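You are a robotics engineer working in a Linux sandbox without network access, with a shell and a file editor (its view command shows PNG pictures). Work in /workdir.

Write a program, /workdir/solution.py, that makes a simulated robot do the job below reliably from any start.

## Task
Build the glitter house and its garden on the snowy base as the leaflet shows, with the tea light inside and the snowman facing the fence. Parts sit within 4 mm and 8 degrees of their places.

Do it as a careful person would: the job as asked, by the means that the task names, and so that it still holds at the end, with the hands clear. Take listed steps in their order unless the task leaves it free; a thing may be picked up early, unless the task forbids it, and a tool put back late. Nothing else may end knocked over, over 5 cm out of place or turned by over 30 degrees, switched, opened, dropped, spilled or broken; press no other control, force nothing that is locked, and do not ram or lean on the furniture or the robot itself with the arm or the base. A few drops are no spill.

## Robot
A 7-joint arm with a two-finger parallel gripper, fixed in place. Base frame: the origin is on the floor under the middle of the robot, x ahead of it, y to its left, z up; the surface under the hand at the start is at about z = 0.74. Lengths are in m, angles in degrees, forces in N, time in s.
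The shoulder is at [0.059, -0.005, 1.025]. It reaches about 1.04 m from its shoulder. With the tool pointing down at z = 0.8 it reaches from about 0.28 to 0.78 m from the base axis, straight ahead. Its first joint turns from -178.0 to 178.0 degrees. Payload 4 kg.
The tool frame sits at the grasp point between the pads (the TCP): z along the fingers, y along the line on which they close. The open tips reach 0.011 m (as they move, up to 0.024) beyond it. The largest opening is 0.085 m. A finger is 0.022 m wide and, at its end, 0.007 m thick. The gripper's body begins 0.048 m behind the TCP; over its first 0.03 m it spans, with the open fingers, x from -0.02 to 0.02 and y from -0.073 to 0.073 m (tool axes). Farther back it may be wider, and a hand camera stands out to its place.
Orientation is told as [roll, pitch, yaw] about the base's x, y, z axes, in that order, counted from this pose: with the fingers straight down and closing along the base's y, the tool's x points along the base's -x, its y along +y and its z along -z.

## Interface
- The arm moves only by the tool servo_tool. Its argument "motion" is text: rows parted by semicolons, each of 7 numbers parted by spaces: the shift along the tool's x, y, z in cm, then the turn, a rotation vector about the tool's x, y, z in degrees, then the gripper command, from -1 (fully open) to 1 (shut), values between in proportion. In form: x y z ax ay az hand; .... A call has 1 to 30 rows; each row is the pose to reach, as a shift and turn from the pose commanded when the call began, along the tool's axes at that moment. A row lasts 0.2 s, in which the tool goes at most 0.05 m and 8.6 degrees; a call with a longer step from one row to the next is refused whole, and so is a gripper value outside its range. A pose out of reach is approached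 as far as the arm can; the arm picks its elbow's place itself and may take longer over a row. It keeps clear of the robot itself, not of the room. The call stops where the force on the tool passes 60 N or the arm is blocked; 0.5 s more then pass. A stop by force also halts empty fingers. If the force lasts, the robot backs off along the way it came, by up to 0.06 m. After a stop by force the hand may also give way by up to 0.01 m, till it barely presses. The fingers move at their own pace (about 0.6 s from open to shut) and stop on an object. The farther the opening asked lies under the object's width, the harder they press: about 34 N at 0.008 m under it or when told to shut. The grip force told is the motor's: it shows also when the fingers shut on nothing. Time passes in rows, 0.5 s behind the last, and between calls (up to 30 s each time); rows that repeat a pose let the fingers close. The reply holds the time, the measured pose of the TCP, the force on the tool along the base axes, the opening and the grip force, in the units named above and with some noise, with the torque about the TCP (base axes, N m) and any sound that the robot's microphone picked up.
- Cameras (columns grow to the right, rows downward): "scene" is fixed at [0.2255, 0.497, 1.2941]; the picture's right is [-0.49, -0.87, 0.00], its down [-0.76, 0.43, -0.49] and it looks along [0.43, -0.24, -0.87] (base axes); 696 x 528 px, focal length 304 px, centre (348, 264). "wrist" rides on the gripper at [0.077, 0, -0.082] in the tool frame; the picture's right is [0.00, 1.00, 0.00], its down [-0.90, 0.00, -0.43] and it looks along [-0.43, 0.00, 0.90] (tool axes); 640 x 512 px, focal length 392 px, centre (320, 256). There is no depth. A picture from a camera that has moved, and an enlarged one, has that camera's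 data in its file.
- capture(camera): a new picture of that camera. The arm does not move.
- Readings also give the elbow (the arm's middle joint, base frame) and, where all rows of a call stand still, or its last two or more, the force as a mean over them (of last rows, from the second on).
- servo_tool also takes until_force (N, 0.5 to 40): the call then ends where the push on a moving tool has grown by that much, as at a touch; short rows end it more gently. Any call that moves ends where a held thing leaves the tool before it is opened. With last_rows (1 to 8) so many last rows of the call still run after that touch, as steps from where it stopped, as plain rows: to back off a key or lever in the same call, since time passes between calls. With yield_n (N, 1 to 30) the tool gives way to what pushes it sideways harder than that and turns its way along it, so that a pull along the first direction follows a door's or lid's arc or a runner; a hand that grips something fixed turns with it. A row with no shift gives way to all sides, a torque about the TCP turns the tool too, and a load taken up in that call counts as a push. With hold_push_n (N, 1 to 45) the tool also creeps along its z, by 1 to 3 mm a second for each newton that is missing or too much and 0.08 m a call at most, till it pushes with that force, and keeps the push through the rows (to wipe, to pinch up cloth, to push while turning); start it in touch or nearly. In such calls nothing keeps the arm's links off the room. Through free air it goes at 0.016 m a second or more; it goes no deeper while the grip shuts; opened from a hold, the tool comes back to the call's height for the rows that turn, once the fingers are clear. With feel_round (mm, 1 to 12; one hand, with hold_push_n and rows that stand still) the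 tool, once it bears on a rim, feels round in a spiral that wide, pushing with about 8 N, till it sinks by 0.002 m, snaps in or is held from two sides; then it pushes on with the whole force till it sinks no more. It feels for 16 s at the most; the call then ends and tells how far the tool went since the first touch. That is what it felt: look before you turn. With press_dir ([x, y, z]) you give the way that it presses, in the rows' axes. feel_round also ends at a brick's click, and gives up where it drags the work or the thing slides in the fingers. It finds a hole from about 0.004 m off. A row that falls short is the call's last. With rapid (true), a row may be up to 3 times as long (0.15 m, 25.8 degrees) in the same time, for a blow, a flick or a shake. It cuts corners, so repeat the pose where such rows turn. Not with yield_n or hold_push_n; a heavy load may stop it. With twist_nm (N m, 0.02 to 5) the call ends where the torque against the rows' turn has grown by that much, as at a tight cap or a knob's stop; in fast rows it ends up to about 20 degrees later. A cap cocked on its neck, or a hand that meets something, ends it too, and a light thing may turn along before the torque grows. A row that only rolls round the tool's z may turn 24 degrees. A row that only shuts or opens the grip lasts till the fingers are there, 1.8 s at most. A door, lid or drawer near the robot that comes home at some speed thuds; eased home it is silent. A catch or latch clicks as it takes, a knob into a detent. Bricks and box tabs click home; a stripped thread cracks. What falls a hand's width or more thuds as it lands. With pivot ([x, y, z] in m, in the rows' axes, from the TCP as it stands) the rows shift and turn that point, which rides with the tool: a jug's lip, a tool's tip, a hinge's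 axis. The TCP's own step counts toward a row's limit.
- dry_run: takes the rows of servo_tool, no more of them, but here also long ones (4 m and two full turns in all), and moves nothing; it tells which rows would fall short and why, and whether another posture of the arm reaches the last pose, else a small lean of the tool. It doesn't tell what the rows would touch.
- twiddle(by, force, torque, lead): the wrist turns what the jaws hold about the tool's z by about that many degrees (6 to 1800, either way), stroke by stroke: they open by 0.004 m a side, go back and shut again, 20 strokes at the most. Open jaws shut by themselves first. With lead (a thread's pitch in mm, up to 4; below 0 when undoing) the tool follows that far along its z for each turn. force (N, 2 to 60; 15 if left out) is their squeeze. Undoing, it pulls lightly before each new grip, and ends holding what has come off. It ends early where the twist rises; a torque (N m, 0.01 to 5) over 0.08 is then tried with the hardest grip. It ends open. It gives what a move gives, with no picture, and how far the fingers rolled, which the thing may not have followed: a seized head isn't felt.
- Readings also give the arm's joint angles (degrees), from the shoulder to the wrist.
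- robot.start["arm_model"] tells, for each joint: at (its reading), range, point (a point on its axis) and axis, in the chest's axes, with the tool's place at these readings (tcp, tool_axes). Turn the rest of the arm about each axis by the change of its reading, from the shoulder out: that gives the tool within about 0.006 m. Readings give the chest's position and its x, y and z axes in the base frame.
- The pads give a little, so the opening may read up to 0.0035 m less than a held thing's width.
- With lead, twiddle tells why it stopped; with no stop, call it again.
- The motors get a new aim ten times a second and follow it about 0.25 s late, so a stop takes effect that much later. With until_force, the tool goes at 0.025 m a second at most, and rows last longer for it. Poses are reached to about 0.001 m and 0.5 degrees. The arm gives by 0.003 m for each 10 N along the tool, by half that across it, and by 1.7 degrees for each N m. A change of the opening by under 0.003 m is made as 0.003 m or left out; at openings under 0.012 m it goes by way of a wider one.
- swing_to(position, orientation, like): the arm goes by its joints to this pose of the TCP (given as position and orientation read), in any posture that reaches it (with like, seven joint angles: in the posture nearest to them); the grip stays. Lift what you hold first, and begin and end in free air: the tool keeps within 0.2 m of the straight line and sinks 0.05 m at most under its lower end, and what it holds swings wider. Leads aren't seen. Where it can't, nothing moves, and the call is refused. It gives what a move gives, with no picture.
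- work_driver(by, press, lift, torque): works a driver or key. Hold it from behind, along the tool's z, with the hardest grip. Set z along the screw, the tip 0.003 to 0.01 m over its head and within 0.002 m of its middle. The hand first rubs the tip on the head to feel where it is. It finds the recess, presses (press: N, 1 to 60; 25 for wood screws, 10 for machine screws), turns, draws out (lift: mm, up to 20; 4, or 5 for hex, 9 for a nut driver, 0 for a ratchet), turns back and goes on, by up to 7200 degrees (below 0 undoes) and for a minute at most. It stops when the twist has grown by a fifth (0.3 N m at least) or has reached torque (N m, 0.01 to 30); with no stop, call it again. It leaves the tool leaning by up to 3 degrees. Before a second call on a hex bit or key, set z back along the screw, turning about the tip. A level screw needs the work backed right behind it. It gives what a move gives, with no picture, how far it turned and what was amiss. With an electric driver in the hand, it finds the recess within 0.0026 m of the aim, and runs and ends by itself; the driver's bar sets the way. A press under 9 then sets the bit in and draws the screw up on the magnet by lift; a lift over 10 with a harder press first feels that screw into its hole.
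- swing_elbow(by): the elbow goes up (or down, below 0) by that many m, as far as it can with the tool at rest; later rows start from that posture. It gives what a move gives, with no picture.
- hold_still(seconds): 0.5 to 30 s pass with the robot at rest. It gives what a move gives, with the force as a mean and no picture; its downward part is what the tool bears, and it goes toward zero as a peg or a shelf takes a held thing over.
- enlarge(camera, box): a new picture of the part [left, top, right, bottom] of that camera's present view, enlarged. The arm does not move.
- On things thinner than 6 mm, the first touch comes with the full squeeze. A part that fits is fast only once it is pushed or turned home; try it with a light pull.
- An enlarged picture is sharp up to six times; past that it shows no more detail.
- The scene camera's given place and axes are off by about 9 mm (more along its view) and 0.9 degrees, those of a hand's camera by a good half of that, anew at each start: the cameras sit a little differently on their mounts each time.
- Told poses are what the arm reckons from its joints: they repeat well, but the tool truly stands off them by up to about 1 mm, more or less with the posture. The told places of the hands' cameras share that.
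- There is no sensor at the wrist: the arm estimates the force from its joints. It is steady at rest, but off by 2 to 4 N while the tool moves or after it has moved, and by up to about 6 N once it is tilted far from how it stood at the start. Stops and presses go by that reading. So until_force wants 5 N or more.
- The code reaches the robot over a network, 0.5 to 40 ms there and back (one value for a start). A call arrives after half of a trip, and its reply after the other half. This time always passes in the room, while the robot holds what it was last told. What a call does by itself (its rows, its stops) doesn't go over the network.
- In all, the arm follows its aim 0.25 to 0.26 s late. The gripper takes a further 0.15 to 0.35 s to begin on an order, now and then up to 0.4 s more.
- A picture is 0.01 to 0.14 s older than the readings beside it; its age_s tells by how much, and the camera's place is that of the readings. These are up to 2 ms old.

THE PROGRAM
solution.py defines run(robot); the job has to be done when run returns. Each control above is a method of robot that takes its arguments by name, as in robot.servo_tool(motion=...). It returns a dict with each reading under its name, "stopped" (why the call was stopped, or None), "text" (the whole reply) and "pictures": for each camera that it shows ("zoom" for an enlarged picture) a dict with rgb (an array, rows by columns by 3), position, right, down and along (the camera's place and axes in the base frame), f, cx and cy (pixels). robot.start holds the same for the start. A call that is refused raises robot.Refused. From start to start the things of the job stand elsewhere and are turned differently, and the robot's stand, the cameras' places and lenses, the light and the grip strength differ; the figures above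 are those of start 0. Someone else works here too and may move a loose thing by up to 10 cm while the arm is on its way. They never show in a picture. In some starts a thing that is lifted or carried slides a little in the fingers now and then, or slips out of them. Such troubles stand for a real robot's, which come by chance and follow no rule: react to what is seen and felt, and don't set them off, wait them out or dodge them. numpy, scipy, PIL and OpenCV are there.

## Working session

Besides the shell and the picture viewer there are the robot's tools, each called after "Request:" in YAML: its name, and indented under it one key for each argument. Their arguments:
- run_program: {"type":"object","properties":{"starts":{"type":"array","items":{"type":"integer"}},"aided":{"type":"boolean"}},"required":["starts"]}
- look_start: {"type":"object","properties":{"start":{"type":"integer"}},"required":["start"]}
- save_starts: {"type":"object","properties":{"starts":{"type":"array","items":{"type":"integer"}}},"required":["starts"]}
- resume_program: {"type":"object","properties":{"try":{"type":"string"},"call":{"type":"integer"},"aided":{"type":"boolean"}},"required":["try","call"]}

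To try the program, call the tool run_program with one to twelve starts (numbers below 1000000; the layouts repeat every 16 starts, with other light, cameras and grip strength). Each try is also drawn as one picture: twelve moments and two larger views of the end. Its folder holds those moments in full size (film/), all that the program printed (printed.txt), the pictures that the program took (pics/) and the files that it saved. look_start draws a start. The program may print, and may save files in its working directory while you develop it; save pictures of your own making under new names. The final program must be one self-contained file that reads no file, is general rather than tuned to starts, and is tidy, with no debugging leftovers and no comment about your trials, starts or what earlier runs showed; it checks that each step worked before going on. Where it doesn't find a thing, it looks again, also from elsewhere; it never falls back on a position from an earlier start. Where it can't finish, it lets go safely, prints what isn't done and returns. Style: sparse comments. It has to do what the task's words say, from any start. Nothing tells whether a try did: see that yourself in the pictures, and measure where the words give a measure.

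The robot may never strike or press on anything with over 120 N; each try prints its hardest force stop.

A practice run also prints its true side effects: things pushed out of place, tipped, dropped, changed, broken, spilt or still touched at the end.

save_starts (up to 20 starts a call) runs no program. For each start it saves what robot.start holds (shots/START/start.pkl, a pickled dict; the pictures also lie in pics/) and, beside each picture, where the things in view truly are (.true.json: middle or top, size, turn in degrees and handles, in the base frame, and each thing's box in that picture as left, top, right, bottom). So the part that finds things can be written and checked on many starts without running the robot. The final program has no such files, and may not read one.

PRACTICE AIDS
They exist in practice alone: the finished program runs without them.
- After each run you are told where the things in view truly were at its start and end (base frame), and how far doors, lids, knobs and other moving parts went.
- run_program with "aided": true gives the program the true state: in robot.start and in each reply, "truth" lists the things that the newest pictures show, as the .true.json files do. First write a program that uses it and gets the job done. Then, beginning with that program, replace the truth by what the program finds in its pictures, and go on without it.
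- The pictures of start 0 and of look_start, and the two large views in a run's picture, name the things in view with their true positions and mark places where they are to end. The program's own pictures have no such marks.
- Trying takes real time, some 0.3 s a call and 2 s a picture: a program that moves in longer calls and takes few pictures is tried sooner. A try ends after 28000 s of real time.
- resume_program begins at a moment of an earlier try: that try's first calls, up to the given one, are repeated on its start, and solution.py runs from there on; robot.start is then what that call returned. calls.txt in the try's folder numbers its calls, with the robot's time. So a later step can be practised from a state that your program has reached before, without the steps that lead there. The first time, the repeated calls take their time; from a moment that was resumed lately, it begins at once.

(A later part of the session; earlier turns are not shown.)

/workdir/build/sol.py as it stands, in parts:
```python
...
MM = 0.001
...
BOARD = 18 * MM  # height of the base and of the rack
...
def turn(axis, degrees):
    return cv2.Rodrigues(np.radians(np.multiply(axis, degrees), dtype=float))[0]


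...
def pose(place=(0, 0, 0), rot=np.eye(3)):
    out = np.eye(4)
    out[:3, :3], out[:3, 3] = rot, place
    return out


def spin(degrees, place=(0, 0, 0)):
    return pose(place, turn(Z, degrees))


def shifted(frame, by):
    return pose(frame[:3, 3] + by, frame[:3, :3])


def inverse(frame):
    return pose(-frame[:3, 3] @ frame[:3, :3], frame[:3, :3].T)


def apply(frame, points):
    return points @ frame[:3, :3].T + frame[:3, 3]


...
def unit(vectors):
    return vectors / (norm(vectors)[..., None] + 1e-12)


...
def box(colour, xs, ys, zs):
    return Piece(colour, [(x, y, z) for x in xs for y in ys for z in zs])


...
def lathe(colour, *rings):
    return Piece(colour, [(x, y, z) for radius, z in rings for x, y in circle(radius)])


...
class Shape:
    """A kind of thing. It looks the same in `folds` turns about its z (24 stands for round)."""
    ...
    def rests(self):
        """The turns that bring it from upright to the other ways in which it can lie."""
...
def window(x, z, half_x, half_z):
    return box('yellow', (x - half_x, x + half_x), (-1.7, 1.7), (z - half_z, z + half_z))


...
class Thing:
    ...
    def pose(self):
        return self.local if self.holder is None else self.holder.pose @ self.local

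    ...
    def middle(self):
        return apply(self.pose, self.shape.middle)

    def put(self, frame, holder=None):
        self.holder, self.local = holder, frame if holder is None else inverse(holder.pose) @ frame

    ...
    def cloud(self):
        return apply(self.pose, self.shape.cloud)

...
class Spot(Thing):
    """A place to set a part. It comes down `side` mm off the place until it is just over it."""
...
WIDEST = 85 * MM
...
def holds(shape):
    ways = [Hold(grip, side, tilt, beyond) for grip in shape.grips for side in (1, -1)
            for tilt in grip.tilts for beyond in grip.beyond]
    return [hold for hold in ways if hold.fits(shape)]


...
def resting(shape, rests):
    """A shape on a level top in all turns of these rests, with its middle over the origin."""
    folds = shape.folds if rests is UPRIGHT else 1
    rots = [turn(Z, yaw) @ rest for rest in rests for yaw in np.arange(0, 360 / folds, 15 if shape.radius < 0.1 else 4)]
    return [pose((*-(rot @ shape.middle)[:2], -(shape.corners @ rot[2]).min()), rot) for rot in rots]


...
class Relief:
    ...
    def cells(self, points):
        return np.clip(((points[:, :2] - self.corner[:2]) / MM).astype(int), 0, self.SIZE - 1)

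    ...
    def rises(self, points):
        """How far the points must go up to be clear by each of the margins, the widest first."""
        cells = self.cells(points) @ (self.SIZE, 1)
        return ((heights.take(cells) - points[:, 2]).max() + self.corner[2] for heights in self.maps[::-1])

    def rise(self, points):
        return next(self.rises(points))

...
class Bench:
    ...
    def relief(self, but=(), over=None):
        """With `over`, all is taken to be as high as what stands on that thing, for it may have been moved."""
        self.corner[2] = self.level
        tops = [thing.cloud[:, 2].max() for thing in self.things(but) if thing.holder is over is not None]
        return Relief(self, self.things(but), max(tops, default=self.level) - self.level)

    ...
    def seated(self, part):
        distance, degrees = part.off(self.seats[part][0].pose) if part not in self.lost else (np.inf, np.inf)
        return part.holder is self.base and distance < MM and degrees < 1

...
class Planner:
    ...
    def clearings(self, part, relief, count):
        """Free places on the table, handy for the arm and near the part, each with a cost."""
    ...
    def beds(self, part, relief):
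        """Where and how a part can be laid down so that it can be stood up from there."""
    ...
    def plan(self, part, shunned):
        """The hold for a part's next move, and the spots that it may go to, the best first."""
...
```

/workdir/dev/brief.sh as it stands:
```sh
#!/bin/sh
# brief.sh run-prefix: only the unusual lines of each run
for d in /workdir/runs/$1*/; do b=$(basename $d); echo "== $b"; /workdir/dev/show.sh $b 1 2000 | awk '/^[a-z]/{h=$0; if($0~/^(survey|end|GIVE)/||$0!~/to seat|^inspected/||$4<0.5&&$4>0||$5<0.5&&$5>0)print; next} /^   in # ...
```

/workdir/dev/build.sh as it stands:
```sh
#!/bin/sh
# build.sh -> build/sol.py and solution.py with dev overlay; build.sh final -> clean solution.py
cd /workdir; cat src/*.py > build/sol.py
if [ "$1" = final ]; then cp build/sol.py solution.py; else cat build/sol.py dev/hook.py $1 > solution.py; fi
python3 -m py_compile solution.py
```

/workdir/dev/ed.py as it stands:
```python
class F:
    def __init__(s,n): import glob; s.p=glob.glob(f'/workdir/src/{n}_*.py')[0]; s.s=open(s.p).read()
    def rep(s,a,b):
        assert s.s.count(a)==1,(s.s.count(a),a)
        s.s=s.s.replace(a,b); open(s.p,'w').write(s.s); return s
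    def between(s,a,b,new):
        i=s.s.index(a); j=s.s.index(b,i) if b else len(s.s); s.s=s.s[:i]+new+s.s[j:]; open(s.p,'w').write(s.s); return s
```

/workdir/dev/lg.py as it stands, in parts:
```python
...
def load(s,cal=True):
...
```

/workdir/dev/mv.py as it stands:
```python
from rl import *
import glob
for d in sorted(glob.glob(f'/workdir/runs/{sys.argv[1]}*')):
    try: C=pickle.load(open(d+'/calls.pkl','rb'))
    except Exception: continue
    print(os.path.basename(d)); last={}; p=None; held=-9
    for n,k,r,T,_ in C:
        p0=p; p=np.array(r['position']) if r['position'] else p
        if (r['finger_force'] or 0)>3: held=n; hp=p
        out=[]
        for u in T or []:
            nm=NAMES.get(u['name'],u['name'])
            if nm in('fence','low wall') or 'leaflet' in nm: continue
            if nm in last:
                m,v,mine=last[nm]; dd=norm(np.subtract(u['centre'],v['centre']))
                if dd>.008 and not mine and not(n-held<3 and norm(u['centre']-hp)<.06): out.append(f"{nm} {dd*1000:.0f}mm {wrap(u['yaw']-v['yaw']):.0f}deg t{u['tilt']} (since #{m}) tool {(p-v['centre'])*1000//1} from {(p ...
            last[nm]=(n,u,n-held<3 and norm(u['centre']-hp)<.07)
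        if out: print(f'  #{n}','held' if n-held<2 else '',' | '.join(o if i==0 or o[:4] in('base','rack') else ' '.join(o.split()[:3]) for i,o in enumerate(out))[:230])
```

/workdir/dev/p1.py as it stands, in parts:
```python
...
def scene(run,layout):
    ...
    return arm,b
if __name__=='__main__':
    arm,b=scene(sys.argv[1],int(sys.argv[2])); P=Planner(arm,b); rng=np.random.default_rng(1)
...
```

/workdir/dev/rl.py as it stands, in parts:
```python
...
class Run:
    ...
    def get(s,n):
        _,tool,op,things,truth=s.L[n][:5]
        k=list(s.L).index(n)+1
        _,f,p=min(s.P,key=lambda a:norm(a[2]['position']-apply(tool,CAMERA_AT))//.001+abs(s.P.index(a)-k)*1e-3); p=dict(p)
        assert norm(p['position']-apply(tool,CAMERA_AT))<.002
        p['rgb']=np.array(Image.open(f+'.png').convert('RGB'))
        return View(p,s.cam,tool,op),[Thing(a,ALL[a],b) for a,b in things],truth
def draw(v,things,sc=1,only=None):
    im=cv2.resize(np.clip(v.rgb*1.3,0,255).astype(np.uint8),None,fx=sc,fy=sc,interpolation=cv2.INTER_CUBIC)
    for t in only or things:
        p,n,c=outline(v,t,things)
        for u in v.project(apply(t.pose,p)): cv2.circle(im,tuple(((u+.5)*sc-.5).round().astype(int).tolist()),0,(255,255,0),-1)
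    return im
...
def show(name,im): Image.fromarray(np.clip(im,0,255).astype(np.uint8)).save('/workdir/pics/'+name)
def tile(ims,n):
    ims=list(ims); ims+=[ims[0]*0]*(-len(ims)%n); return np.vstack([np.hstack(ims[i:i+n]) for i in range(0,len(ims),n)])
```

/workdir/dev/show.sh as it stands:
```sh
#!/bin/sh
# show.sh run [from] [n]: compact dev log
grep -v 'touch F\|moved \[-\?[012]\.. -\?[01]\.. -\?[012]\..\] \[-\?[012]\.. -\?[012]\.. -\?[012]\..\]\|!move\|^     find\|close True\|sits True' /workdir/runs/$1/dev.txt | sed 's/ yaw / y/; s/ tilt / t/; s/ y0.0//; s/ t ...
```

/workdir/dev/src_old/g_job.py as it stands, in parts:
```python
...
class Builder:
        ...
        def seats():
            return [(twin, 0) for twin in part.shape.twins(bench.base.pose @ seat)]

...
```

```bash
cd /workdir && dev/brief.sh 020 40; grep -n -A14 '^roof' runs/020_start210/dev.txt | cut -c1-170
```

```text
== 020_start208
survey #19 15s mount [-4.5 2.6 -9.8] lost [] leaflet True [1.0 0.4 0.5] y-0.2
tea light #22 q 0.75 to stand [-0.5 1.0 0.5]
window gable #44 q 0.80 lean 20 to stand [0.7 0.9 1.0] y-0.2
low wall #67 q 0.77 lean 10 to stand [1.2 0.9 1.0] y-0.3
low wall #67    wiggle #85
low wall #94 q 0.70 to stand [0.5 0.6 1.0] y-0.3
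door gable #117 q 0.62 to stand [0.9 1.2 1.0] y-0.1
roof #141 q 0.95 lean 10 to stand [0.0 0.4 0.5] y0.2
blue tree #163 q 0.85 to stand [0.9 1.4 1.0]
gold tree #188 q 0.83 to stand [0.5 0.7 0.5]
green tree #213 q 0.87 to stand [0.7 0.4 1.0]
present #234 q 0.78 to stand [0.5 1.1 0.5]
snowman #258 q 0.78 to stand [0.3 0.9 1.0] y-3.1
snowman #258    wiggle #274
lamp post #283 q 0.86 to stand [0.5 0.5 0.5]
fence #304 q 0.88 to stand [0.7 0.7 0.5] y-0.3
fence #327 q 0.54 to stand [0.7 0.4 0.5]
end #359 sim 588s real 557ss
== 020_start209
survey #19 16s mount [-2.5 -1.6 1.3] lost [] leaflet True [-0.2 0.0 -0.5] y-0.4
tea light #22 q 0.92 lean 10 to stand [0.1 -0.2 -0.5]
window gable #41 q 0.80 to stand [-0.3 -0.5 -0.0] y0.2
low wall #65 q 0.60 lean 10 to stand [0.1 -0.5 -0.0] y-0.1
low wall #91 q 0.76 to stand [-0.6 -0.9 -0.0] y-0.1
door gable #114 q 0.58 to stand [-0.3 -0.4 -0.0] y0.1
roof #137 q 0.94 to stand [-0.1 -0.3 -0.5] y0.2
blue tree #160 q 0.86 to stand [-0.0 -0.1 -0.0]
gold tree #184 q 0.88 to stand [0.4 -1.1 -0.5]
green tree #207 q 0.88 to stand [0.5 -0.4 -0.0]
green tree #       #214 STOP stopped in row 13: the held thing left the tool; the commanded pose is F [-0.1 0.1 -0.6]
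green tree #    search #234 q 0.75 at [-161 2 43] [-0.5 0.0 -2.9] t0.6/0
green tree #237 q 0.75 lean 1 to stand [-2.2 0.1 -2.9] t0.6/0
green tree #    wiggle #255
present #264 q 0.79 to stand [0.6 0.3 -0.5] y0.4
snowman #288 q 0.73 to stand [-0.4 0.4 -0.0] y-2.1
snowman #288    wiggle #305
lamp post #314 q 0.84 to stand [0.1 0.1 -0.5]
fence #338 q 0.75 to stand [0.9 -0.2 -0.5] y-0.1
fence #362 q 0.53 to stand [-0.7 0.0 -0.5]
end #394 sim 657s real 624ss
== 020_start210
survey #20 16s mount [-0.1 2.8 -2.0] lost [] leaflet True [0.4 -0.1 -0.7] y0.2
tea light #22 q 0.81 to stand [0.5 -0.3 -0.7]
window gable #41 q 0.82 lean 20 to stand [0.4 0.1 -0.2] y0.3
low wall #64 q 0.70 lean 10 to stand [0.7 -0.2 -0.2] y0.3
low wall #90 q 0.62 to stand [0.8 -0.6 -0.2] y0.3
low wall #90    wiggle #107
door gable #117 q 0.54 to stand [1.0 0.0 -0.2] y0.3
roof #139 q 0.94 lean 10 to stand [0.2 -0.3 -0.7] y-0.2
blue tree #164 q 0.87 to stand [0.5 -0.9 -0.2]
gold tree #185 q 0.89 to stand [-0.2 -0.1 -0.7]
gold tree #1       #192 STOP stopped in row 5: the held thing left the tool; the commanded pose is  F [1.3 -2.5 0.6]
gold tree #1    search #213 q 0.61 at [49 23 29] [0.4 -0.6 -0.2] t102.8/101
gold tree #218 q 0.68 lean 13 to bed [0.6 -1.2 -0.2] t102.8/101
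gold tree #238 q 0.74 lean 42 to stand [-0.2 -0.1 -0.0] t102.1/101
gold tree #256 q 0.86 to stand [0.6 -0.6 -0.7]
green tree #281 q 0.88 to stand [0.5 -0.2 -0.2]
present #305 q 0.82 to stand [0.7 -0.1 -0.7]
present #305    wiggle #320
snowman #331 q 0.75 to stand [0.3 -0.3 -0.2] y-2.2
snowman #331    base? #348 [-0.2 -0.8 -0.7] y-0.1
lamp post #357 q 0.78 to stand [0.1 0.0 -0.7]
fence #381 q 0.70 to stand [0.2 0.3 -0.7] y0.4
fence #405 q 0.49 to stand [0.2 0.1 -0.7] y0.4
end #438 sim 738s real 660ss
== 020_start211
survey #46 20s mount [4.0 -1.4 -0.4] lost [] leaflet True [0.5 1.4 1.5] y0.3
tea light #50 q 0.79 to stand [-0.2 1.4 1.4]
window gable #70 q 0.82 to stand [-0.3 1.9 1.9] y-0.1
low wall #95 q 0.72 lean 10 to stand [-0.3 1.3 1.9] y-0.1
low wall #95    wiggle #114
low wall #124 q 0.66 to stand [-0.8 0.8 1.9] y-0.2
low wall #12    wiggle #142
door gable #152 q 0.58 to stand [-0.6 1.2 1.9] y-0.1
roof #176 q 0.94 to stand [0.4 1.5 1.4] y0.1
blue tree #200 q 0.86 to stand [1.4 1.8 1.9]
blue tree #2    base? #216 [-0.0 1.3 1.5] y0.3
gold tree #225 q 0.84 to stand [1.1 1.3 1.4]
green tree #251 q 0.90 to stand [0.6 0.9 1.9]
present #276 q 0.79 lean 30 to stand [0.7 0.9 1.5] y0.6
present #276    wiggle #295
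snowman #304 q 0.77 to stand [1.5 1.0 1.9] y-2.4
snowman #304    wiggle #321
lamp post #330 q 0.84 to stand [1.2 1.5 1.4]
fence #354 q 0.87 to stand [-0.2 1.4 1.4] y0.1
fence #378 q 0.68 to stand [0.4 1.2 1.4] y0.3
end #411 sim 663s real 617ss
== 020_start212
survey #19 16s mount [-1.5 -3.1 -1.4] lost [] leaflet True [-0.5 -1.5 -0.0] y0.3
tea light #22 q 0.81 to stand [-1.2 -1.1 -0.1]
window gable #43 q 0.79 to stand [-0.2 -1.2 0.4] y0.1
low wall #66 q 0.72 lean 10 to stand [-0.4 -1.0 0.4] y-0.2
low wall #92 q 0.68 to stand [-0.4 -0.9 0.4] y-0.1
low wall #92    wiggle #108
door gable #117 q 0.61 to stand [0.2 -1.3 0.4] y-0.0
roof #139 q 0.94 lean 10 to stand [-0.5 -0.3 -0.1] y0.3
blue tree #163 q 0.84 to stand [-0.0 -1.1 0.4]
gold tree #189 q 0.88 lean 10 to stand [0.1 -0.7 -0.1]
green tree #215 q 0.86 to stand [-0.6 -0.6 0.4]
present #241 q 0.81 to stand [-0.8 -1.1 -0.0] y0.3
snowman #264 q 0.67 to stand [-0.5 -1.0 0.4] y0.7
snowman #264    wiggle #281
lamp post #290 q 0.83 to stand [-0.4 -0.8 -0.1]
fence #314 q 0.70 to stand [0.6 -1.0 -0.1] y-0.1
fence #340 q 0.47 to stand [0.1 -0.9 -0.1] y-0.1
end #373 sim 586s real 547ss
== 020_start213
survey #19 17s mount [3.7 -2.8 -0.9] lost [] leaflet True [-0.7 0.6 -0.9] y-0.2
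tea light #22 q 0.76 to stand [-1.0 -0.3 -1.0]
window gable #44 q 0.81 lean 30 to stand [-1.3 0.6 -0.5] y0.4
low wall #68 q 0.72 lean 10 to stand [-0.3 0.4 -0.5] y0.3
low wall #92 q 0.67 to stand [-0.5 0.1 -0.5] y0.4
door gable #117 q 0.50 lean 10 to stand [-0.5 -0.2 -0.5] y0.2
roof #141 q 0.90 lean 10 to stand [-0.7 0.8 -1.0] y-0.4
blue tree #168 q 0.86 lean 10 to stand [-0.8 0.0 -0.5]
blue tree #1    in #183 lean 10 off 2.6 0.0
gold tree #191 q 0.87 to stand [-1.1 -0.1 -1.0]
green tree #215 q 0.89 to stand [-0.1 0.9 -0.5]
present #241 q 0.83 lean 10 to stand [-0.4 0.6 -0.9] y0.1
present #241    wiggle #258
snowman #267 q 0.64 to stand [-0.2 0.1 -0.5] y1.5
lamp post #291 q 0.83 to stand [-0.4 0.5 -1.0]
fence #314 q 0.78 to stand [0.3 0.9 -1.0] y0.4
fence #337 q 0.67 to stand [-0.8 0.1 -1.0] y0.2
end #370 sim 600s real 572ss
39:roof #139 t=237 q 0.94 lean 10 grip [0 0 59] to stand [0.2 -0.3 -0.7] yaw -0.2 tilt 0.0/0
40-   close True q 0.91 11.0/16.7/16.0 20.5N [0.4 -0.2 -0.7] yaw -0.2 tilt 0.0/0
41-   load #149 s 0.96/0.97 moved [0.7 0.0 -0.3] [0.1 -0.6 0.2] err [0.7 -0.6 -0.7] yaw -0.5 tilt 0.2/0
42-   load #152 s 0.97/0.97 moved [0.2 0.3 0.0] [0.1 -0.3 0.0] err [-0.2 -0.2 -0.4] yaw 0.4 tilt 0.2/1
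43-   load #156 s 0.97/0.97 moved [0.2 -0.1 0.3] [-0.1 -0.2 0.0] err [0.8 -0.0 -1.1] yaw 0.4 tilt 0.1/1
44-   in #156 lean 11 off 1.4 0.2
45-   sits True q 0.92 [-0.6 -0.6 -0.7] yaw 0.2 tilt 0.0/0
46-blue tree #164 t=272 q 0.87 lean 0 grip [0 0 30] to stand [0.5 -0.9 -0.2] yaw 0.0 tilt 0.0/0
47-   close True q 0.75 15.3/18.6/18.7 9.8N [-0.0 -0.8 -1.2] yaw 0.0 tilt 0.0/0
48-   load #172 s 0.89/0.91 moved [0.3 -0.2 0.6] [0.1 -0.2 0.0] err [0.8 0.0 -0.4] yaw 0.0 tilt 0.3/0
49-   load #175 s 0.77/0.79 moved [0.1 -0.3 -1.8] [-0.0 -0.1 -0.0] err [0.4 -0.7 -1.1] yaw 0.0 tilt 0.1/0
50-   load #178 s 0.82/0.82 moved [0.2 0.0 -0.4] [-0.0 -0.2 0.0] err [0.9 -0.4 -1.7] yaw 0.0 tilt 0.2/0
51-   in #178 lean 0 off 1.5 0.2
52-   sits True q 0.89 [0.6 -0.2 0.8] yaw 0.0 tilt 0.0/0
53-gold tree #185 t=307 q 0.89 lean 0 grip [0 0 35] to stand [-0.2 -0.1 -0.7] yaw 0.0 tilt 0.0/0
```

View /workdir/runs/020_start210/film.png

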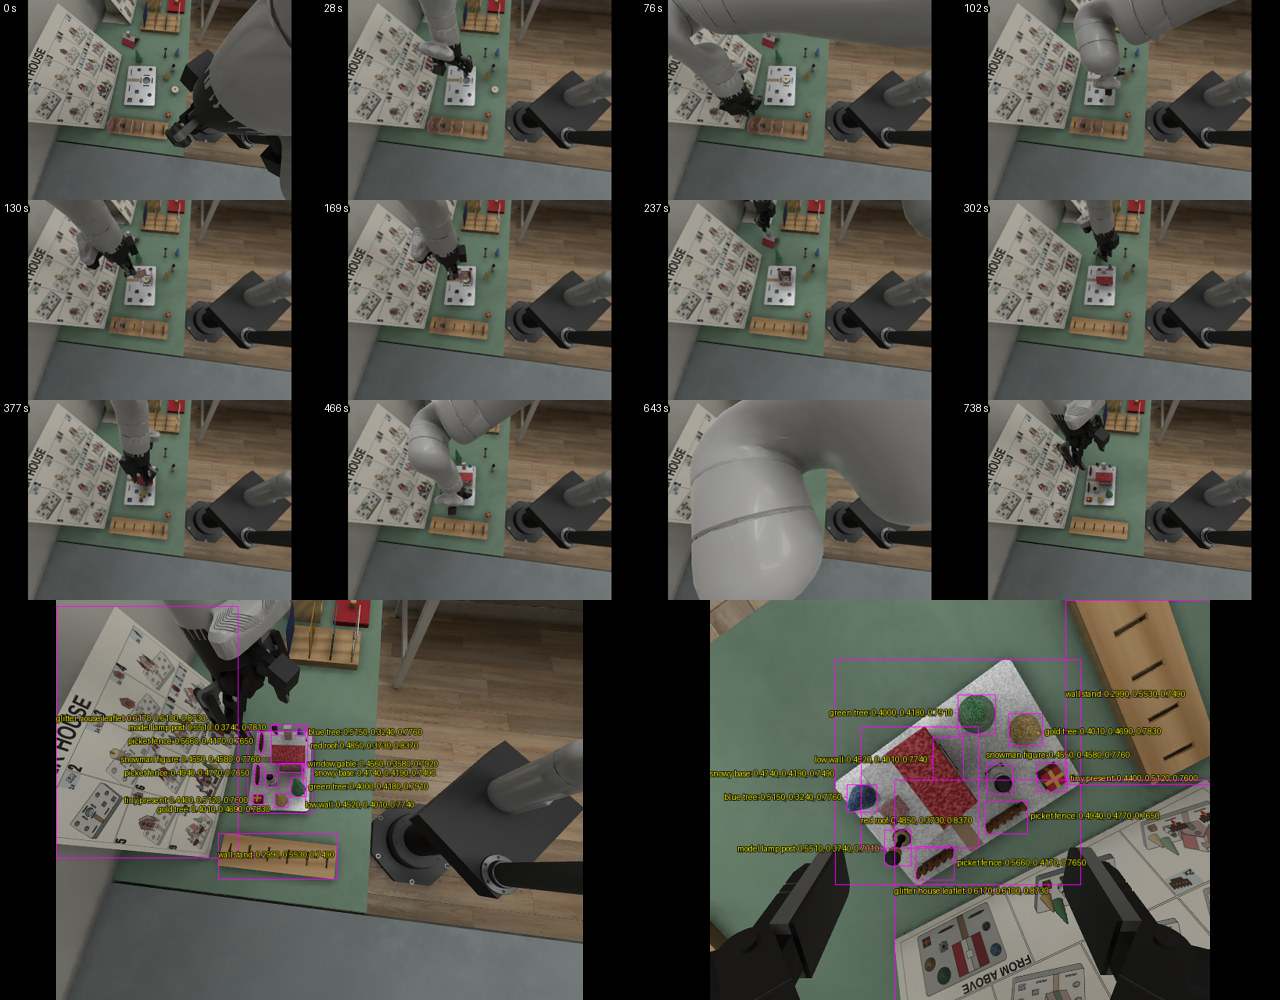

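```bash
cd /workdir/dev && sed -i "s/\"seat\" if o\[1\] is s.bench.seats\[part\]/\"seat\" if o[1][0] in s.bench.seats[part]/" hook.py && python3 mv.py 020_start210 | head -30; cat calls.py; sed -n '53,80p' ../runs/020_start210/dev.txt | cut -c1-150
```

```text
020_start210
  #228 held roof 15mm 0deg t23 (since #227) tool [-148.  -38.  -34.] from [-51.  45. -23.]
import sys,pickle,glob,numpy as np
C=pickle.load(open(sorted(glob.glob(f"/workdir/runs/{sys.argv[1]}*/calls.pkl"),key=len)[0],'rb')); name=sys.argv[4] if len(sys.argv)>4 else '?'
for n,k,r,T,txt in C:
    if int(sys.argv[2])<=n<=int(sys.argv[3]):
        t=[u for u in T or [] if name in u['name']]; t=min(t,key=lambda u:np.linalg.norm(np.array(u['centre'])-(r['position'] or 0))) if t else None
        print(n,k[:5],r['time'],r['position'] and (np.array(r['position'])*1000).round(1).tolist(),r['contact_force'],r['opening'] and round(r['opening']*1000,1),r['finger_force'],(r['stopped'] or '')[15:45],t and ((np.array(t['centre'])*1000).round().astype(int).tolist(),t['tilt'],t['size'][2]),txt[:100])
gold tree #185 t=307 q 0.89 lean 0 grip [0 0 35] to stand [-0.2 -0.1 -0.7] yaw 0.0 tilt 0.0/0
   close True q 0.78 17.1/20.9/20.5 13.1N [0.2 -0.2 -0.7] yaw 0.0 tilt 0.0/1
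      #192 STOP stopped in row 5: the held thing left the tool; the commanded pose is  F [1.3 -2.5 0.6]
   !put_in: it slipped out of the fingers
   !move: it slipped out of the fingers
     find gold tree #203 2s 0.59 [0.1 -0.7 -0.2] yaw 0.0 tilt 102.1/101
     find gold tree #213 4s 0.61 [0.4 -0.6 -0.2] yaw 0.0 tilt 102.8/101
   search #213 cpu 7 q 0.61 at [49 23 29] [0.4 -0.6 -0.2] yaw 0.0 tilt 102.8/101
gold tree #218 t=380 q 0.68 lean 13 grip [0 0 35] to bed [0.6 -1.2 -0.2] yaw 0.0 tilt 102.8/101
   close True q 0.59 21.3/24.7/26.4 12.8N [1.6 -2.0 -0.2] yaw 0.0 tilt 102.8/102
   load #229 s 0.81/0.89 moved [0.4 -0.5 0.5] [0.0 0.3 0.0] err [1.5 -0.5 -0.1] yaw 0.0 tilt 101.4/100
   load #232 s 0.81/0.81 moved [0.3 -0.2 -0.5] [0.0 0.4 -0.0] err [1.8 -0.4 0.4] yaw 0.0 tilt 102.0/102
   in #232 lean 14 off 1.6 0.2
gold tree #238 t=415 q 0.74 lean 42 grip [0 0 35] to stand [-0.2 -0.1 -0.0] yaw 0.0 tilt 102.1/101
   close True q 0.62 19.7/22.0/23.1 5.4N [-0.3 0.0 -0.0] yaw 0.0 tilt 102.1/102
   load #249 s 0.89/0.91 moved [-0.0 0.6 -0.1] [-0.0 0.2 0.0] err [0.9 -0.2 -0.2] yaw 0.0 tilt 0.4/0
   load #252 s 0.87/0.87 moved [-0.1 -0.4 0.1] [-0.1 0.3 -0.0] err [0.8 -0.3 0.1] yaw 0.0 tilt 0.4/0
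   in #252 lean 60 off 1.0 0.4
gold tree #256 t=442 q 0.86 lean 0 grip [0 0 35] to stand [0.6 -0.6 -0.7] yaw 0.0 tilt 0.0/0
   close True q 0.68 17.1/21.3/20.5 13.4N [-0.5 0.5 -0.7] yaw 0.0 tilt 0.0/0
   load #266 s 0.62/0.62 moved [0.4 0.1 0.6] [-0.1 -0.3 -0.0] err [-0.1 0.3 -0.2] yaw 0.0 tilt 0.7/0
   load #270 s 0.61/0.61 moved [0.2 0.1 -0.7] [-0.0 -0.1 0.0] err [0.7 -0.6 -1.2] yaw 0.0 tilt 0.5/0
   load #273 s 0.61/0.61 moved [0.1 -0.2 0.2] [-0.0 -0.1 -0.0] err [0.2 -0.4 -1.1] yaw 0.0 tilt 0.2/0
   in #273 lean 0 off 1.0 0.2
   sits True q 0.85 [-0.4 -1.0 0.3] yaw 0.0 tilt 0.0/0
green tree #281 t=480 q 0.88 lean 0 grip [0 0 41] to stand [0.5 -0.2 -0.2] yaw 0.0 tilt 0.0/0
   close True q 0.79 19.9/22.8/23.3 11.1N [0.2 -0.1 -1.2] yaw 0.0 tilt 0.0/0
   load #291 s 0.81/0.82 moved [0.3 0.1 -0.1] [-0.0 -0.1 0.0] err [-0.2 -0.6 -1.1] yaw 0.0 tilt 0.2/0
```

```bash
cd /workdir/dev && python3 calls.py 020_start210 217 230 roof | cut -c1-170; python3 - <<'E'
from rl import *
R=Run('020_start210'); ks=[k for k in R.L if 216<k<231]; print(ks)
ims=[]
for k in ks:
    v,th,tr=R.get(k); ims.append(draw(v,th,1,[t for t in th if t.name in('roof','gold tree')]))
show('a.png',tile(ims,3))
E
```

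```text
217 swing 380.4 [423.5, 429.0, 837.0] [2.3, -1.0, -0.9] 37.6 0.0  ([475, 381, 830], 0, 0.068) time: 380.4
position: [0.4235, 0.429, 0.837]
orientation: [0.0, -12.8, 119.4]
contact_force: [2.3, -
218 captu None None None None None  ([475, 381, 830], 0, 0.068) 
219 servo 381.1 [422.6, 428.2, 836.9] [3.0, -1.1, -0.4] 37.6 0.0  ([475, 381, 830], 0, 0.068) 
220 servo 383.5 [423.7, 426.7, 791.2] [0.6, -0.2, 1.0] 37.6 0.1  ([475, 381, 830], 0, 0.068) 
221 captu None None None None None  ([475, 381, 830], 0, 0.068) 
222 servo 384.3 [424.4, 427.9, 791.5] [0.6, -1.1, 1.7] 37.6 0.1  ([475, 381, 830], 0, 0.068) 
223 servo 385.0 [423.5, 426.8, 791.2] [1.2, -1.4, 0.8] 37.6 0.0  ([475, 381, 830], 0, 0.068) 
224 servo 386.7 [423.4, 426.8, 791.3] [1.1, -1.4, 0.9] 24.7 6.5  ([475, 381, 830], 0, 0.068) 
225 servo 388.4 [423.4, 426.8, 791.3] [1.1, -1.6, 0.8] 37.6 0.1  ([475, 381, 830], 0, 0.068) 
226 servo 390.1 [423.4, 426.8, 791.3] [1.1, -1.5, 0.8] 24.7 12.8  ([475, 381, 830], 0, 0.068) 
227 servo 391.8 [424.3, 426.6, 807.5] [1.3, -1.2, -0.4] 24.7 12.5  ([475, 381, 830], 0, 0.068) 
228 servo 396.3 [327.4, 343.7, 796.5] [0.5, -1.1, 0.5] 24.7 12.7  ([486, 373, 837], 23, 0.068) 
229 captu None None None None None  ([486, 373, 837], 23, 0.068) 
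230 servo 397.9 [327.2, 342.8, 786.4] [1.6, 0.4, 1.3] 24.7 12.5  ([486, 373, 837], 23, 0.068) 
[218, 221, 229]
```

View /workdir/pics/a.png

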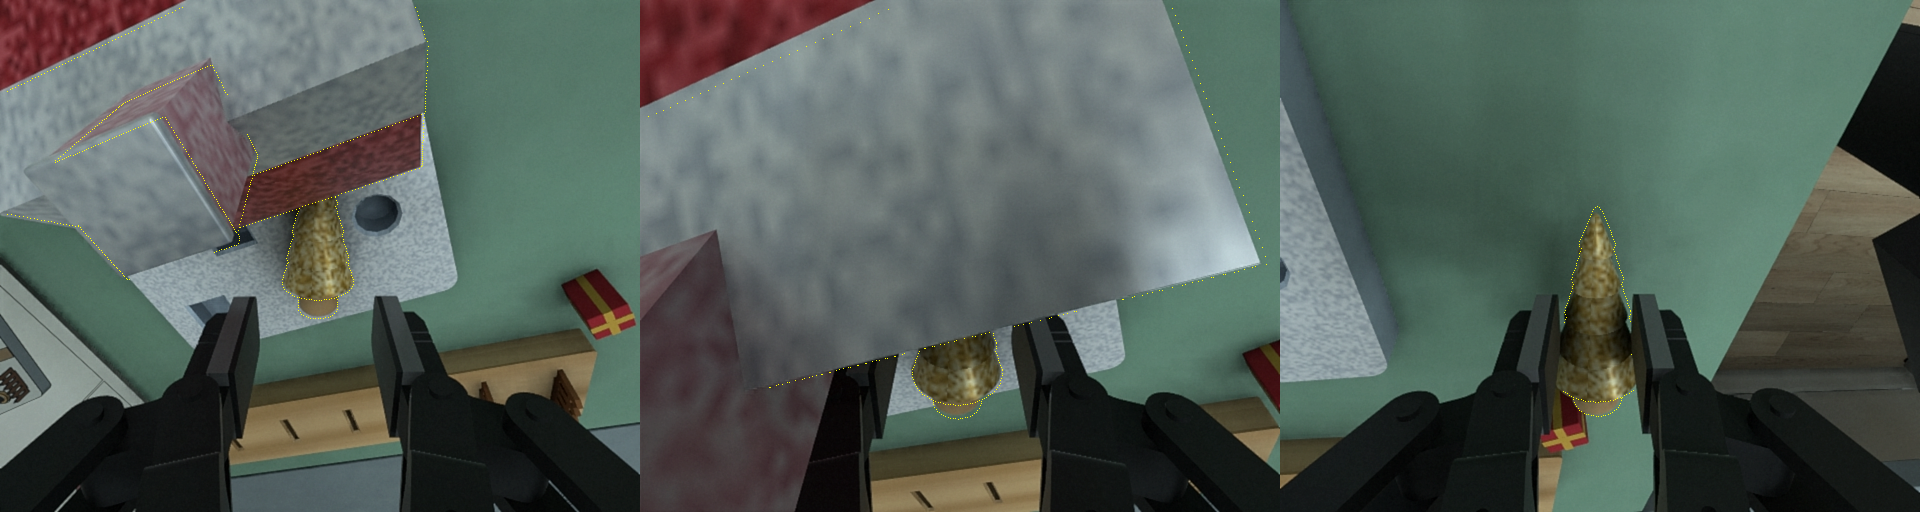

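```bash
cd /workdir; for s in 18 21 25 31; do echo "== $s"; grep -n -B3 'no room\|not found\|does not go in\|did not get hold\|GIVE' runs/016_start$s/dev.txt | grep -v 'touch F\|!move\|^--\|load #\|find ' | cut -c1-120 | sed 's/the hand has no room or reach to take it/no room/' | awk -F'[:-]' '{k=$0; sub(/^[0-9]+[:-]/,"",k); if(k!=p)print; p=k}' | head -24; done
```

```text
== 18
15-   search #74 cpu 8 q 0.77 at [141 -27 12] [-1.4 -0.1 -0.2] yaw 0.0 tilt 102.7/103
16:   !approach: no room
30:GIVE UP the window gable could not be put in place
175:   !put_in: it does not go in
284-   in #755 lean 69 off 0.3 0.3
285:GIVE UP the gold tree could not be put in place
337-   search #961 cpu 17 q 0.50 at [42 22 29] [-2.1 0.3 -0.8] yaw 0.0 tilt 98.4/98
338:   !approach: no room
352:GIVE UP the snowman could not be put in place
== 21
176-   search #664 cpu 37 q 0.35 at [-95 3 3] [-48.8 111.7 -45.1] yaw 0.0 tilt 57.6/0
177:   !approach: no room
191:GIVE UP the snowman could not be put in place
257:   !put_in: it does not go in
272-   search #915 cpu 6 q 0.59 at [-198 -47 1] [12.7 117.8 -17.7] yaw 0.0 tilt 163.0/0
273:   !approach: no room
285:GIVE UP the fence could not be put in place
== 25
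38-   search #170 cpu 10 q 0.60 at [-26 63 60] [33.0 35.5 20.7] yaw 0.0 tilt 45.2/16
39:   !approach: no room
53:GIVE UP the low wall could not be put in place
91-   search #325 cpu 8 q 0.60 at [-74 50 28] [0.5 1.8 2.5] yaw 0.0 tilt 103.9/103
92:   !approach: no room
106:GIVE UP the blue tree could not be put in place
167-   !put_in: it turned in the fingers
169:   !put_in: there is no room for the hand
174-   search #569 cpu 8 q 0.66 at [0 -126 2] [0.6 1.1 3.5] yaw 0.0 tilt 89.6/90
175-fence #572 t=1120 q 0.73 lean 60 grip [0 8 16] to stand [-0.0 -1.7 3.5] yaw 0.0 tilt 89.6/90
176-   close False q 0.70 44.0/44.5/49.0 0.0N [0.8 -2.4 2.5] yaw 0.0 tilt 89.6/90
178-fence #581 t=1129 q 0.71 lean 60 grip [0 8 16] to stand [-0.2 -2.4 3.5] yaw 0.0 tilt 89.6/90
179-   close False q 0.73 44.0/44.5/49.0 0.1N [1.2 -2.3 2.5] yaw 0.0 tilt 89.6/90
181-fence #590 t=1138 q 0.70 lean 60 grip [0 8 16] to stand [-0.1 -2.1 3.5] yaw 0.0 tilt 89.6/90
182-   close False q 0.66 44.0/44.5/49.0 0.1N [0.9 -2.1 3.5] yaw 0.0 tilt 89.6/90
184-fence #599 t=1147 q 0.71 lean 60 grip [0 8 16] to stand [0.9 -2.1 3.5] yaw 0.0 tilt 89.6/90
185-   close False q 0.70 44.0/44.5/49.0 0.3N [-0.2 -1.8 3.5] yaw 0.0 tilt 89.6/90
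187-fence #608 t=1156 q 0.71 lean 60 grip [0 8 16] to stand [0.7 -1.5 3.5] yaw 0.0 tilt 89.6/90
188-   close False q 0.69 44.0/44.5/49.0 0.1N [2.2 -1.7 3.5] yaw 0.0 tilt 89.6/90
190-fence #617 t=1166 q 0.70 lean 60 grip [0 8 16] to stand [0.2 -1.2 3.5] yaw 0.0 tilt 89.6/90
191-   close False q 0.68 44.0/44.5/49.0 0.1N [0.2 -2.4 3.5] yaw 0.0 tilt 89.6/90
193-fence #625 t=1174 q 0.68 lean 60 grip [0 8 16] to stand [0.2 -2.3 3.5] yaw 0.0 tilt 89.6/90
194-   close False q 0.68 44.0/44.5/49.0 0.0N [1.0 -2.2 3.5] yaw 0.0 tilt 89.6/90
196:GIVE UP the fence could not be put in place
== 31
78:   !put_in: it does not go in
314-   search #869 cpu 7 q 0.42 at [-245 -135 -5] [-78.0 41.6 -28.5] yaw 0.0 tilt 95.0/90
315:   !approach: no room
329:GIVE UP the fence could not be put in place
```

```bash
cd /workdir/dev && cat > p3.py <<'E'
# offline: share of random lying poses on/near the base that can be picked (first move only). p3.py run layout n [names]
from p1 import *
def poses(b,p,n,rng):
    roof=b.parts[5]; rel=b.relief([p,roof] if b.seated(roof) else [p]); out=[]
    while len(out)<n:
        rest=p.shape.rests()[rng.integers(len(p.shape.rests()))]
        if p.shape.folds==24 and rest[2,2]<-.9 and rng.random()<.7: continue
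        at=b.seats[p][0].pose[:3,3]+rng.normal(0,.04,3); at[2]=b.level
        A=resting(p.shape,[rest]); f=shifted(A[rng.integers(len(A))],at)
        on=(abs(apply(inverse(b.base.pose),apply(f,p.shape.middle)))[:2]<(.105,.07)).all()
        if on: f=shifted(f,BOARD*Z)
        if list(rel.rises(apply(f,p.shape.cloud)))[-1]<.001: out.append(f)
    return out
if __name__=='__main__':
    arm,b=scene(sys.argv[1],int(sys.argv[2])); P=Planner(arm,b); bad=[]
    for i,p in enumerate(b.parts):
        if len(sys.argv)<5 or any(a in p.name for a in sys.argv[4:]):
            t=time.process_time(); o=''
            for f in poses(b,p,int(sys.argv[3]),np.random.default_rng(i)):
                p.put(f)
                try: h,sp=P.plan(p,[]); o+='s' if sp[0] in b.seats[p] else 't' if sp[0].pose[2,2]>.9 else 'b'
                except Setback: o+='X'; bad.append((i,f))
            print(f'{p.name:13s}',len(holds(p.shape)),o,o.count('X'),'%.0fs'%(time.process_time()-t),flush=True)
        p.put(b.seats[p][0].pose,b.base)
    pickle.dump(bad,open(f'/tmp/bad{sys.argv[2]}.pkl','wb'))
E
(timeout 560 python3 p3.py 020_start210 2 20 > /tmp/a.txt 2>&1 &  timeout 560 python3 p3.py 020_start208 0 20 > /tmp/b.txt 2>&1; wait); cat /tmp/a.txt /tmp/b.txt
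```

```text
tea light     432 btttttbtbbtbbbbtbtbb 0 53s
window gable  436 XtbstttttttXtttttXtX 4 4s
low wall      1012 tbbbbbtbbbbtbXtbXbbb 2 7s
low wall      1012 btttbttbbtXXXbttXbXX 6 4s
door gable    260 bbtXXtXtbbttttbXXtXX 7 6s
roof          576 bbtbtbbbtbbbbbbbbbbb 0 32s
blue tree     38 bbbbbtXXbXXbbttbXbbb 5 9s
gold tree     38 tbbXbbbXttXXtbtttttb 4 6s
green tree    38 ttXtbtbXXbXXttbXbtXX 8 7s
present       1152 XXttXtbbbXbbtbbbbbXX 6 32s
snowman       2478 XtbXtXXbXbbbtXXtbbbX 8 178s
lamp post     298 tXbtbXbtXXXtbtbbbXbb 6 25s
fence         950 bXXbXXbbXXXXXXXbXbXb 13 6s
fence         950 XXbXXbbXbbXbXbbXXXXX 12 5s
tea light     432 bbtttbtbtbbbbttbtbbt 0 35s
window gable  436 XtbbtbbXtttbtXbttttb 3 5s
low wall      1012 ttXXbXtttXtttttttttX 5 5s
low wall      1012 ttXXXtttttXttXXbtbtt 6 4s
door gable    260 tttttbXtbXtttXtttttX 4 5s
roof          576 bbtbbbbbtbbbbtbbbbbb 0 14s
blue tree     38 XXXXbtbttbXbtXbXtXbb 8 6s
gold tree     38 bttbbtXbbbbXXbttbtbb 3 7s
green tree    38 bXXtXXXXXXXbXXXXXXXb 16 7s
present       1152 tbtXbbttbtbbtbtbbbtX 2 19s
snowman       2478 tXXbbXXttbbbttbXXttt 6 104s
lamp post     298 ttbbtbttbtbttbttXbbb 1 16s
fence         950 XXbXXXttXbbbXXtbtbXt 9 6s
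fence         950 tttbXXtXXXtbbXtbXbbX 8 4s
```

```bash
cd /workdir/dev && python3 - <<'E'
from ed import F
a=F('a')
a.between('class Grip:','class Shape:','''def inward(axis, tilt):
    """The way that the fingers come in, tilted about their closing axis from straight above."""
    return turn(axis, tilt) @ unit(axis * axis[2] - Z + 1e-6 * X)


class Grip:
    """The fingers close along `axis` on `centre`, with their tips `beyond` mm past it (the first is best).

    Costly grips are for parts that have fallen.
    """

    def __init__(self, centre, axis, width, beyond, cost=0.0, tilts=range(-180, 180, 10)):
        self.centre, self.axis = np.multiply(centre, MM), np.array(axis, float)
        self.width, self.beyond, self.cost, self.tilts = width * MM, np.multiply(beyond, MM), cost, tilts


def by_end(z, width, beyond, axes=(Y,)):
    """Grips from the side, for a lying part."""
    return [Grip((0, 0, z), axis, width, beyond, 6, [*range(-140, -39, 20), *range(40, 141, 20)]) for axis in axes]


''')
a.between("    grips, edge, taper = []","def window(",'''    grips, edge, taper = by_end(2, 17.5, [4]), np.linspace(0, 11, 12), radius / (height - 14)
    for up, cost, tilts in ((0, 0, range(0, 91, 10)), (12, 5, range(0, 131, 20)), (24, 7, range(0, 131, 20))):
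        for tilt in tilts:  # tilted pads meet the cone where it is wider
            down, aside = edge * np.sin(np.radians(tilt)), edge * np.cos(np.radians(tilt))
            met = 2 * np.sqrt(((width / 2 + taper * (down - up)) ** 2 - aside ** 2).max())
            grips.append(Grip((0, 0, grip_z + up), Y, met, [0], cost, {tilt, -tilt}))
    return Shape([lathe('trunk', (9, 0), (9, 14)), *tiers, top], 24, grips, soft=True)


def panel(colour, pieces, folds, grips, spans):
    """A flat part with a tab. It is held by its faces, or else by its edges across one of the spans.

    When it lies flat, the pads' lowest corners reach down to its underside.
    """
    for count, (x, z, axis, width) in enumerate(spans + [(0, -1, X, 30)]):
        for tilt in range(-180, 180, 20 if count else 10):
            ahead, cost = inward(axis, tilt), 6 if count else 4
            if abs(ahead[1]) < 0.4:
                grips.append(Grip((x, 0, z), axis, width, [5], cost, [tilt]))
            if abs(ahead[1]) > 0.3:
                down = np.sign(ahead[1]) * Y
                corner = 11 * unit((down - ahead * (ahead @ down)).round(4))
                grips.append(Grip((x, 0, z) + 1.5 * down - corner, axis, width, [0], cost + 0.5, [tilt]))
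    grips += [Grip((x, 0, z), Y, 3, [5], 6, range(-180, 180, 20)) for x, z in ((0, 5), (-18, 20), (18, 20))]
    return Shape([box(colour, (-15, 15), (-1.5, 1.5), (0, 11))] + pieces, folds, grips, panel=True)


''')
a.rep("return panel('pink', [face] + pieces, folds, grips, 64, 40)","return panel('pink', [face] + pieces, folds, grips, [(0, z, X, 64) for z in (40, 16, 55)])")
a.rep("return panel('brown', pickets + rails, 2, grips, 49, 22)","return panel('brown', pickets + rails, 2, grips, [(0, 22, X, 49), (0, 18, Z, 36), (-12, 18, Z, 36), (12, 18, Z, 36)])")
a.rep("for x in (0, -10, 10, -20, 20)], 55, 33),","""for x in (0, -10, 10, -20, 20)],
                      [(0, z, X, 55) for z in (33, 16, 50)] + [(x, 27.5, Z, 55) for x in (-11, 11)]),""")
a.rep('''    return Shape(pieces, 1, [Grip((0, 0, 24.5), turn(Z, a)[:, 0], 24.4, [9, 5, 2]) for a in range(0, 180, 15)])''',
'''    axes = [turn(Z, degrees) @ X for degrees in range(0, 180, 15)]
    by_body = [Grip((0, 0, 24.5), axis, 24.4, [9, 5, 2]) for axis in axes]
    return Shape(pieces, 1, by_body + by_end(2, 18, [4], (X, Y)) + by_end(46, 17.6, [3], axes[::2])
                 + by_end(64, 12, [3], axes[::2]))''')
a.rep('''                      for z, cost in ((20, 0), (12, 2))], spacing=2),''','''                      for z, cost in ((20, 0), (12, 2))] + [Grip((0, 0, 14), Z, 28, [4, -2], 5)], spacing=2),''')
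a.rep('''[Grip((0, 0, 60), Y, 15.6, [10, 5, 1, -2, -5])], spacing=2),''','''[Grip((0, 0, 60), Y, 15.6, [10, 5, 1, -2, -5])] + by_end(6, 18, [4]) + by_end(35, 6, [4]),
                       spacing=2),''')
b=F('b')
b.rep("y, z = grip.axis * side, turn(grip.axis, tilt) @ unit(grip.axis * grip.axis[2] - Z)","y, z = grip.axis * side, inward(grip.axis, tilt)")
b.rep("min(grip.width + 11 * MM, WIDEST)","min(grip.width + (11 if grip.cost < 5 else 8) * MM, WIDEST)")
f=F('f')
f.rep('''        yield self.beds(part, relief)
''','''        yield self.beds(part, relief)
        if relief.rise(part.cloud + 0.01 * Z) > 0:
            as_it_lies = shifted(part.pose, -np.r_[part.middle[:2], part.cloud[:, 2].min()])
            yield [Spot(spin(yaw, place) @ as_it_lies, cost=cost) for place, cost in self.clearings(part, relief, 3)
                   for yaw in range(0, 360, 45)]
''')
E
cd .. && dev/build.sh && cd dev && (timeout 570 python3 p3.py 020_start210 2 20 gable wall tree present lamp fence snow > /tmp/a.txt 2>&1 &  timeout 570 python3 p3.py 020_start208 0 20 gable wall tree present lamp fence snow > /tmp/b.txt 2>&1; wait); cat /tmp/a.txt /tmp/b.txt
```

```text
window gable  622 btbstttttttbtttttbtb 0 6s
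low wall      1302 tbbbbbttbbbttbtbbbtb 0 10s
low wall      1302 btttbttbbttbbbttbtbb 0 7s
door gable    446 bbtbttbtbbttttbXbtbt 1 9s
blue tree     94 bbbbbtbbbbbbbttbbbbb 0 14s
gold tree     94 tbbbbbbbttbXtbtttttb 1 8s
green tree    94 ttbtbtbttbttttbbbtXb 1 7s
present       1296 XXttbtbbbbbbtbbbbbbb 2 32s
snowman       2694 XtbbtbXbXbbbtXXtbbbb 5 185s
lamp post     338 tbbtbXbtbbbtbtbbbXbb 2 28s
fence         1226 bXbbbbbbbXbbbXXbbbbb 4 9s
fence         1226 bbbbbbbbbbbbbbbbbbbb 0 8s
window gable  622 btbbtbbbtttbtbbttttb 0 7s
low wall      1302 ttbbbbtttbtttttttttb 0 7s
low wall      1302 ttbbbtttttbttbbbtbtt 0 6s
door gable    446 tttttbttbbtttttttttt 0 5s
blue tree     94 XbbXbtbttbbttbtbtbbb 2 6s
gold tree     94 bttbttbbbbbbbbttbtbb 0 8s
green tree    94 bXXtXbbbXXbbXbXbXXtb 9 8s
present       1296 tbtXbbttbtbbtbtbbbtb 1 19s
snowman       2694 tXbbbXXttbbbttbtbttt 3 99s
lamp post     338 ttbbtbttbtbttbttbbbb 0 16s
fence         1226 bbbbbbttbbbbbbtbtbbt 0 8s
fence         1226 tttbbbtbbbtbbbtbbbbb 0 6s
```

```bash
cd /workdir/dev && cat > p4.py <<'E'
from p1 import *
ims=[]
for run,L in (('020_start210',2),('020_start208',0)):
    arm,b=scene(run,L); bad=pickle.load(open(f'/tmp/bad{L}.pkl','rb'))
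    for i,f in bad[:16]:
        for k,p in enumerate(b.parts):
            if k<i: p.put(b.seats[p][0].pose,b.base)
        p=b.parts[i]; rel=b.relief([p]); c=rel.cells(b.base.pose[None,:3,3])[0]; m=rel.maps[0]
        im=np.dstack([np.clip(m*1800+40,0,255)]*3).astype(np.uint8)
        for u in rel.cells(apply(f,p.shape.cloud)): im[u[0],u[1]]=(255,60,60)
        im=im[c[0]-130:c[0]+130,c[1]-130:c[1]+130][::-1,::-1].copy(); cv2.putText(im,f'{L} {p.name}',(3,14),0,.45,(255,255,0)); ims.append(im)
show('a.png',tile(ims,7))
E
python3 p4.py
```

```text
(no output)
```

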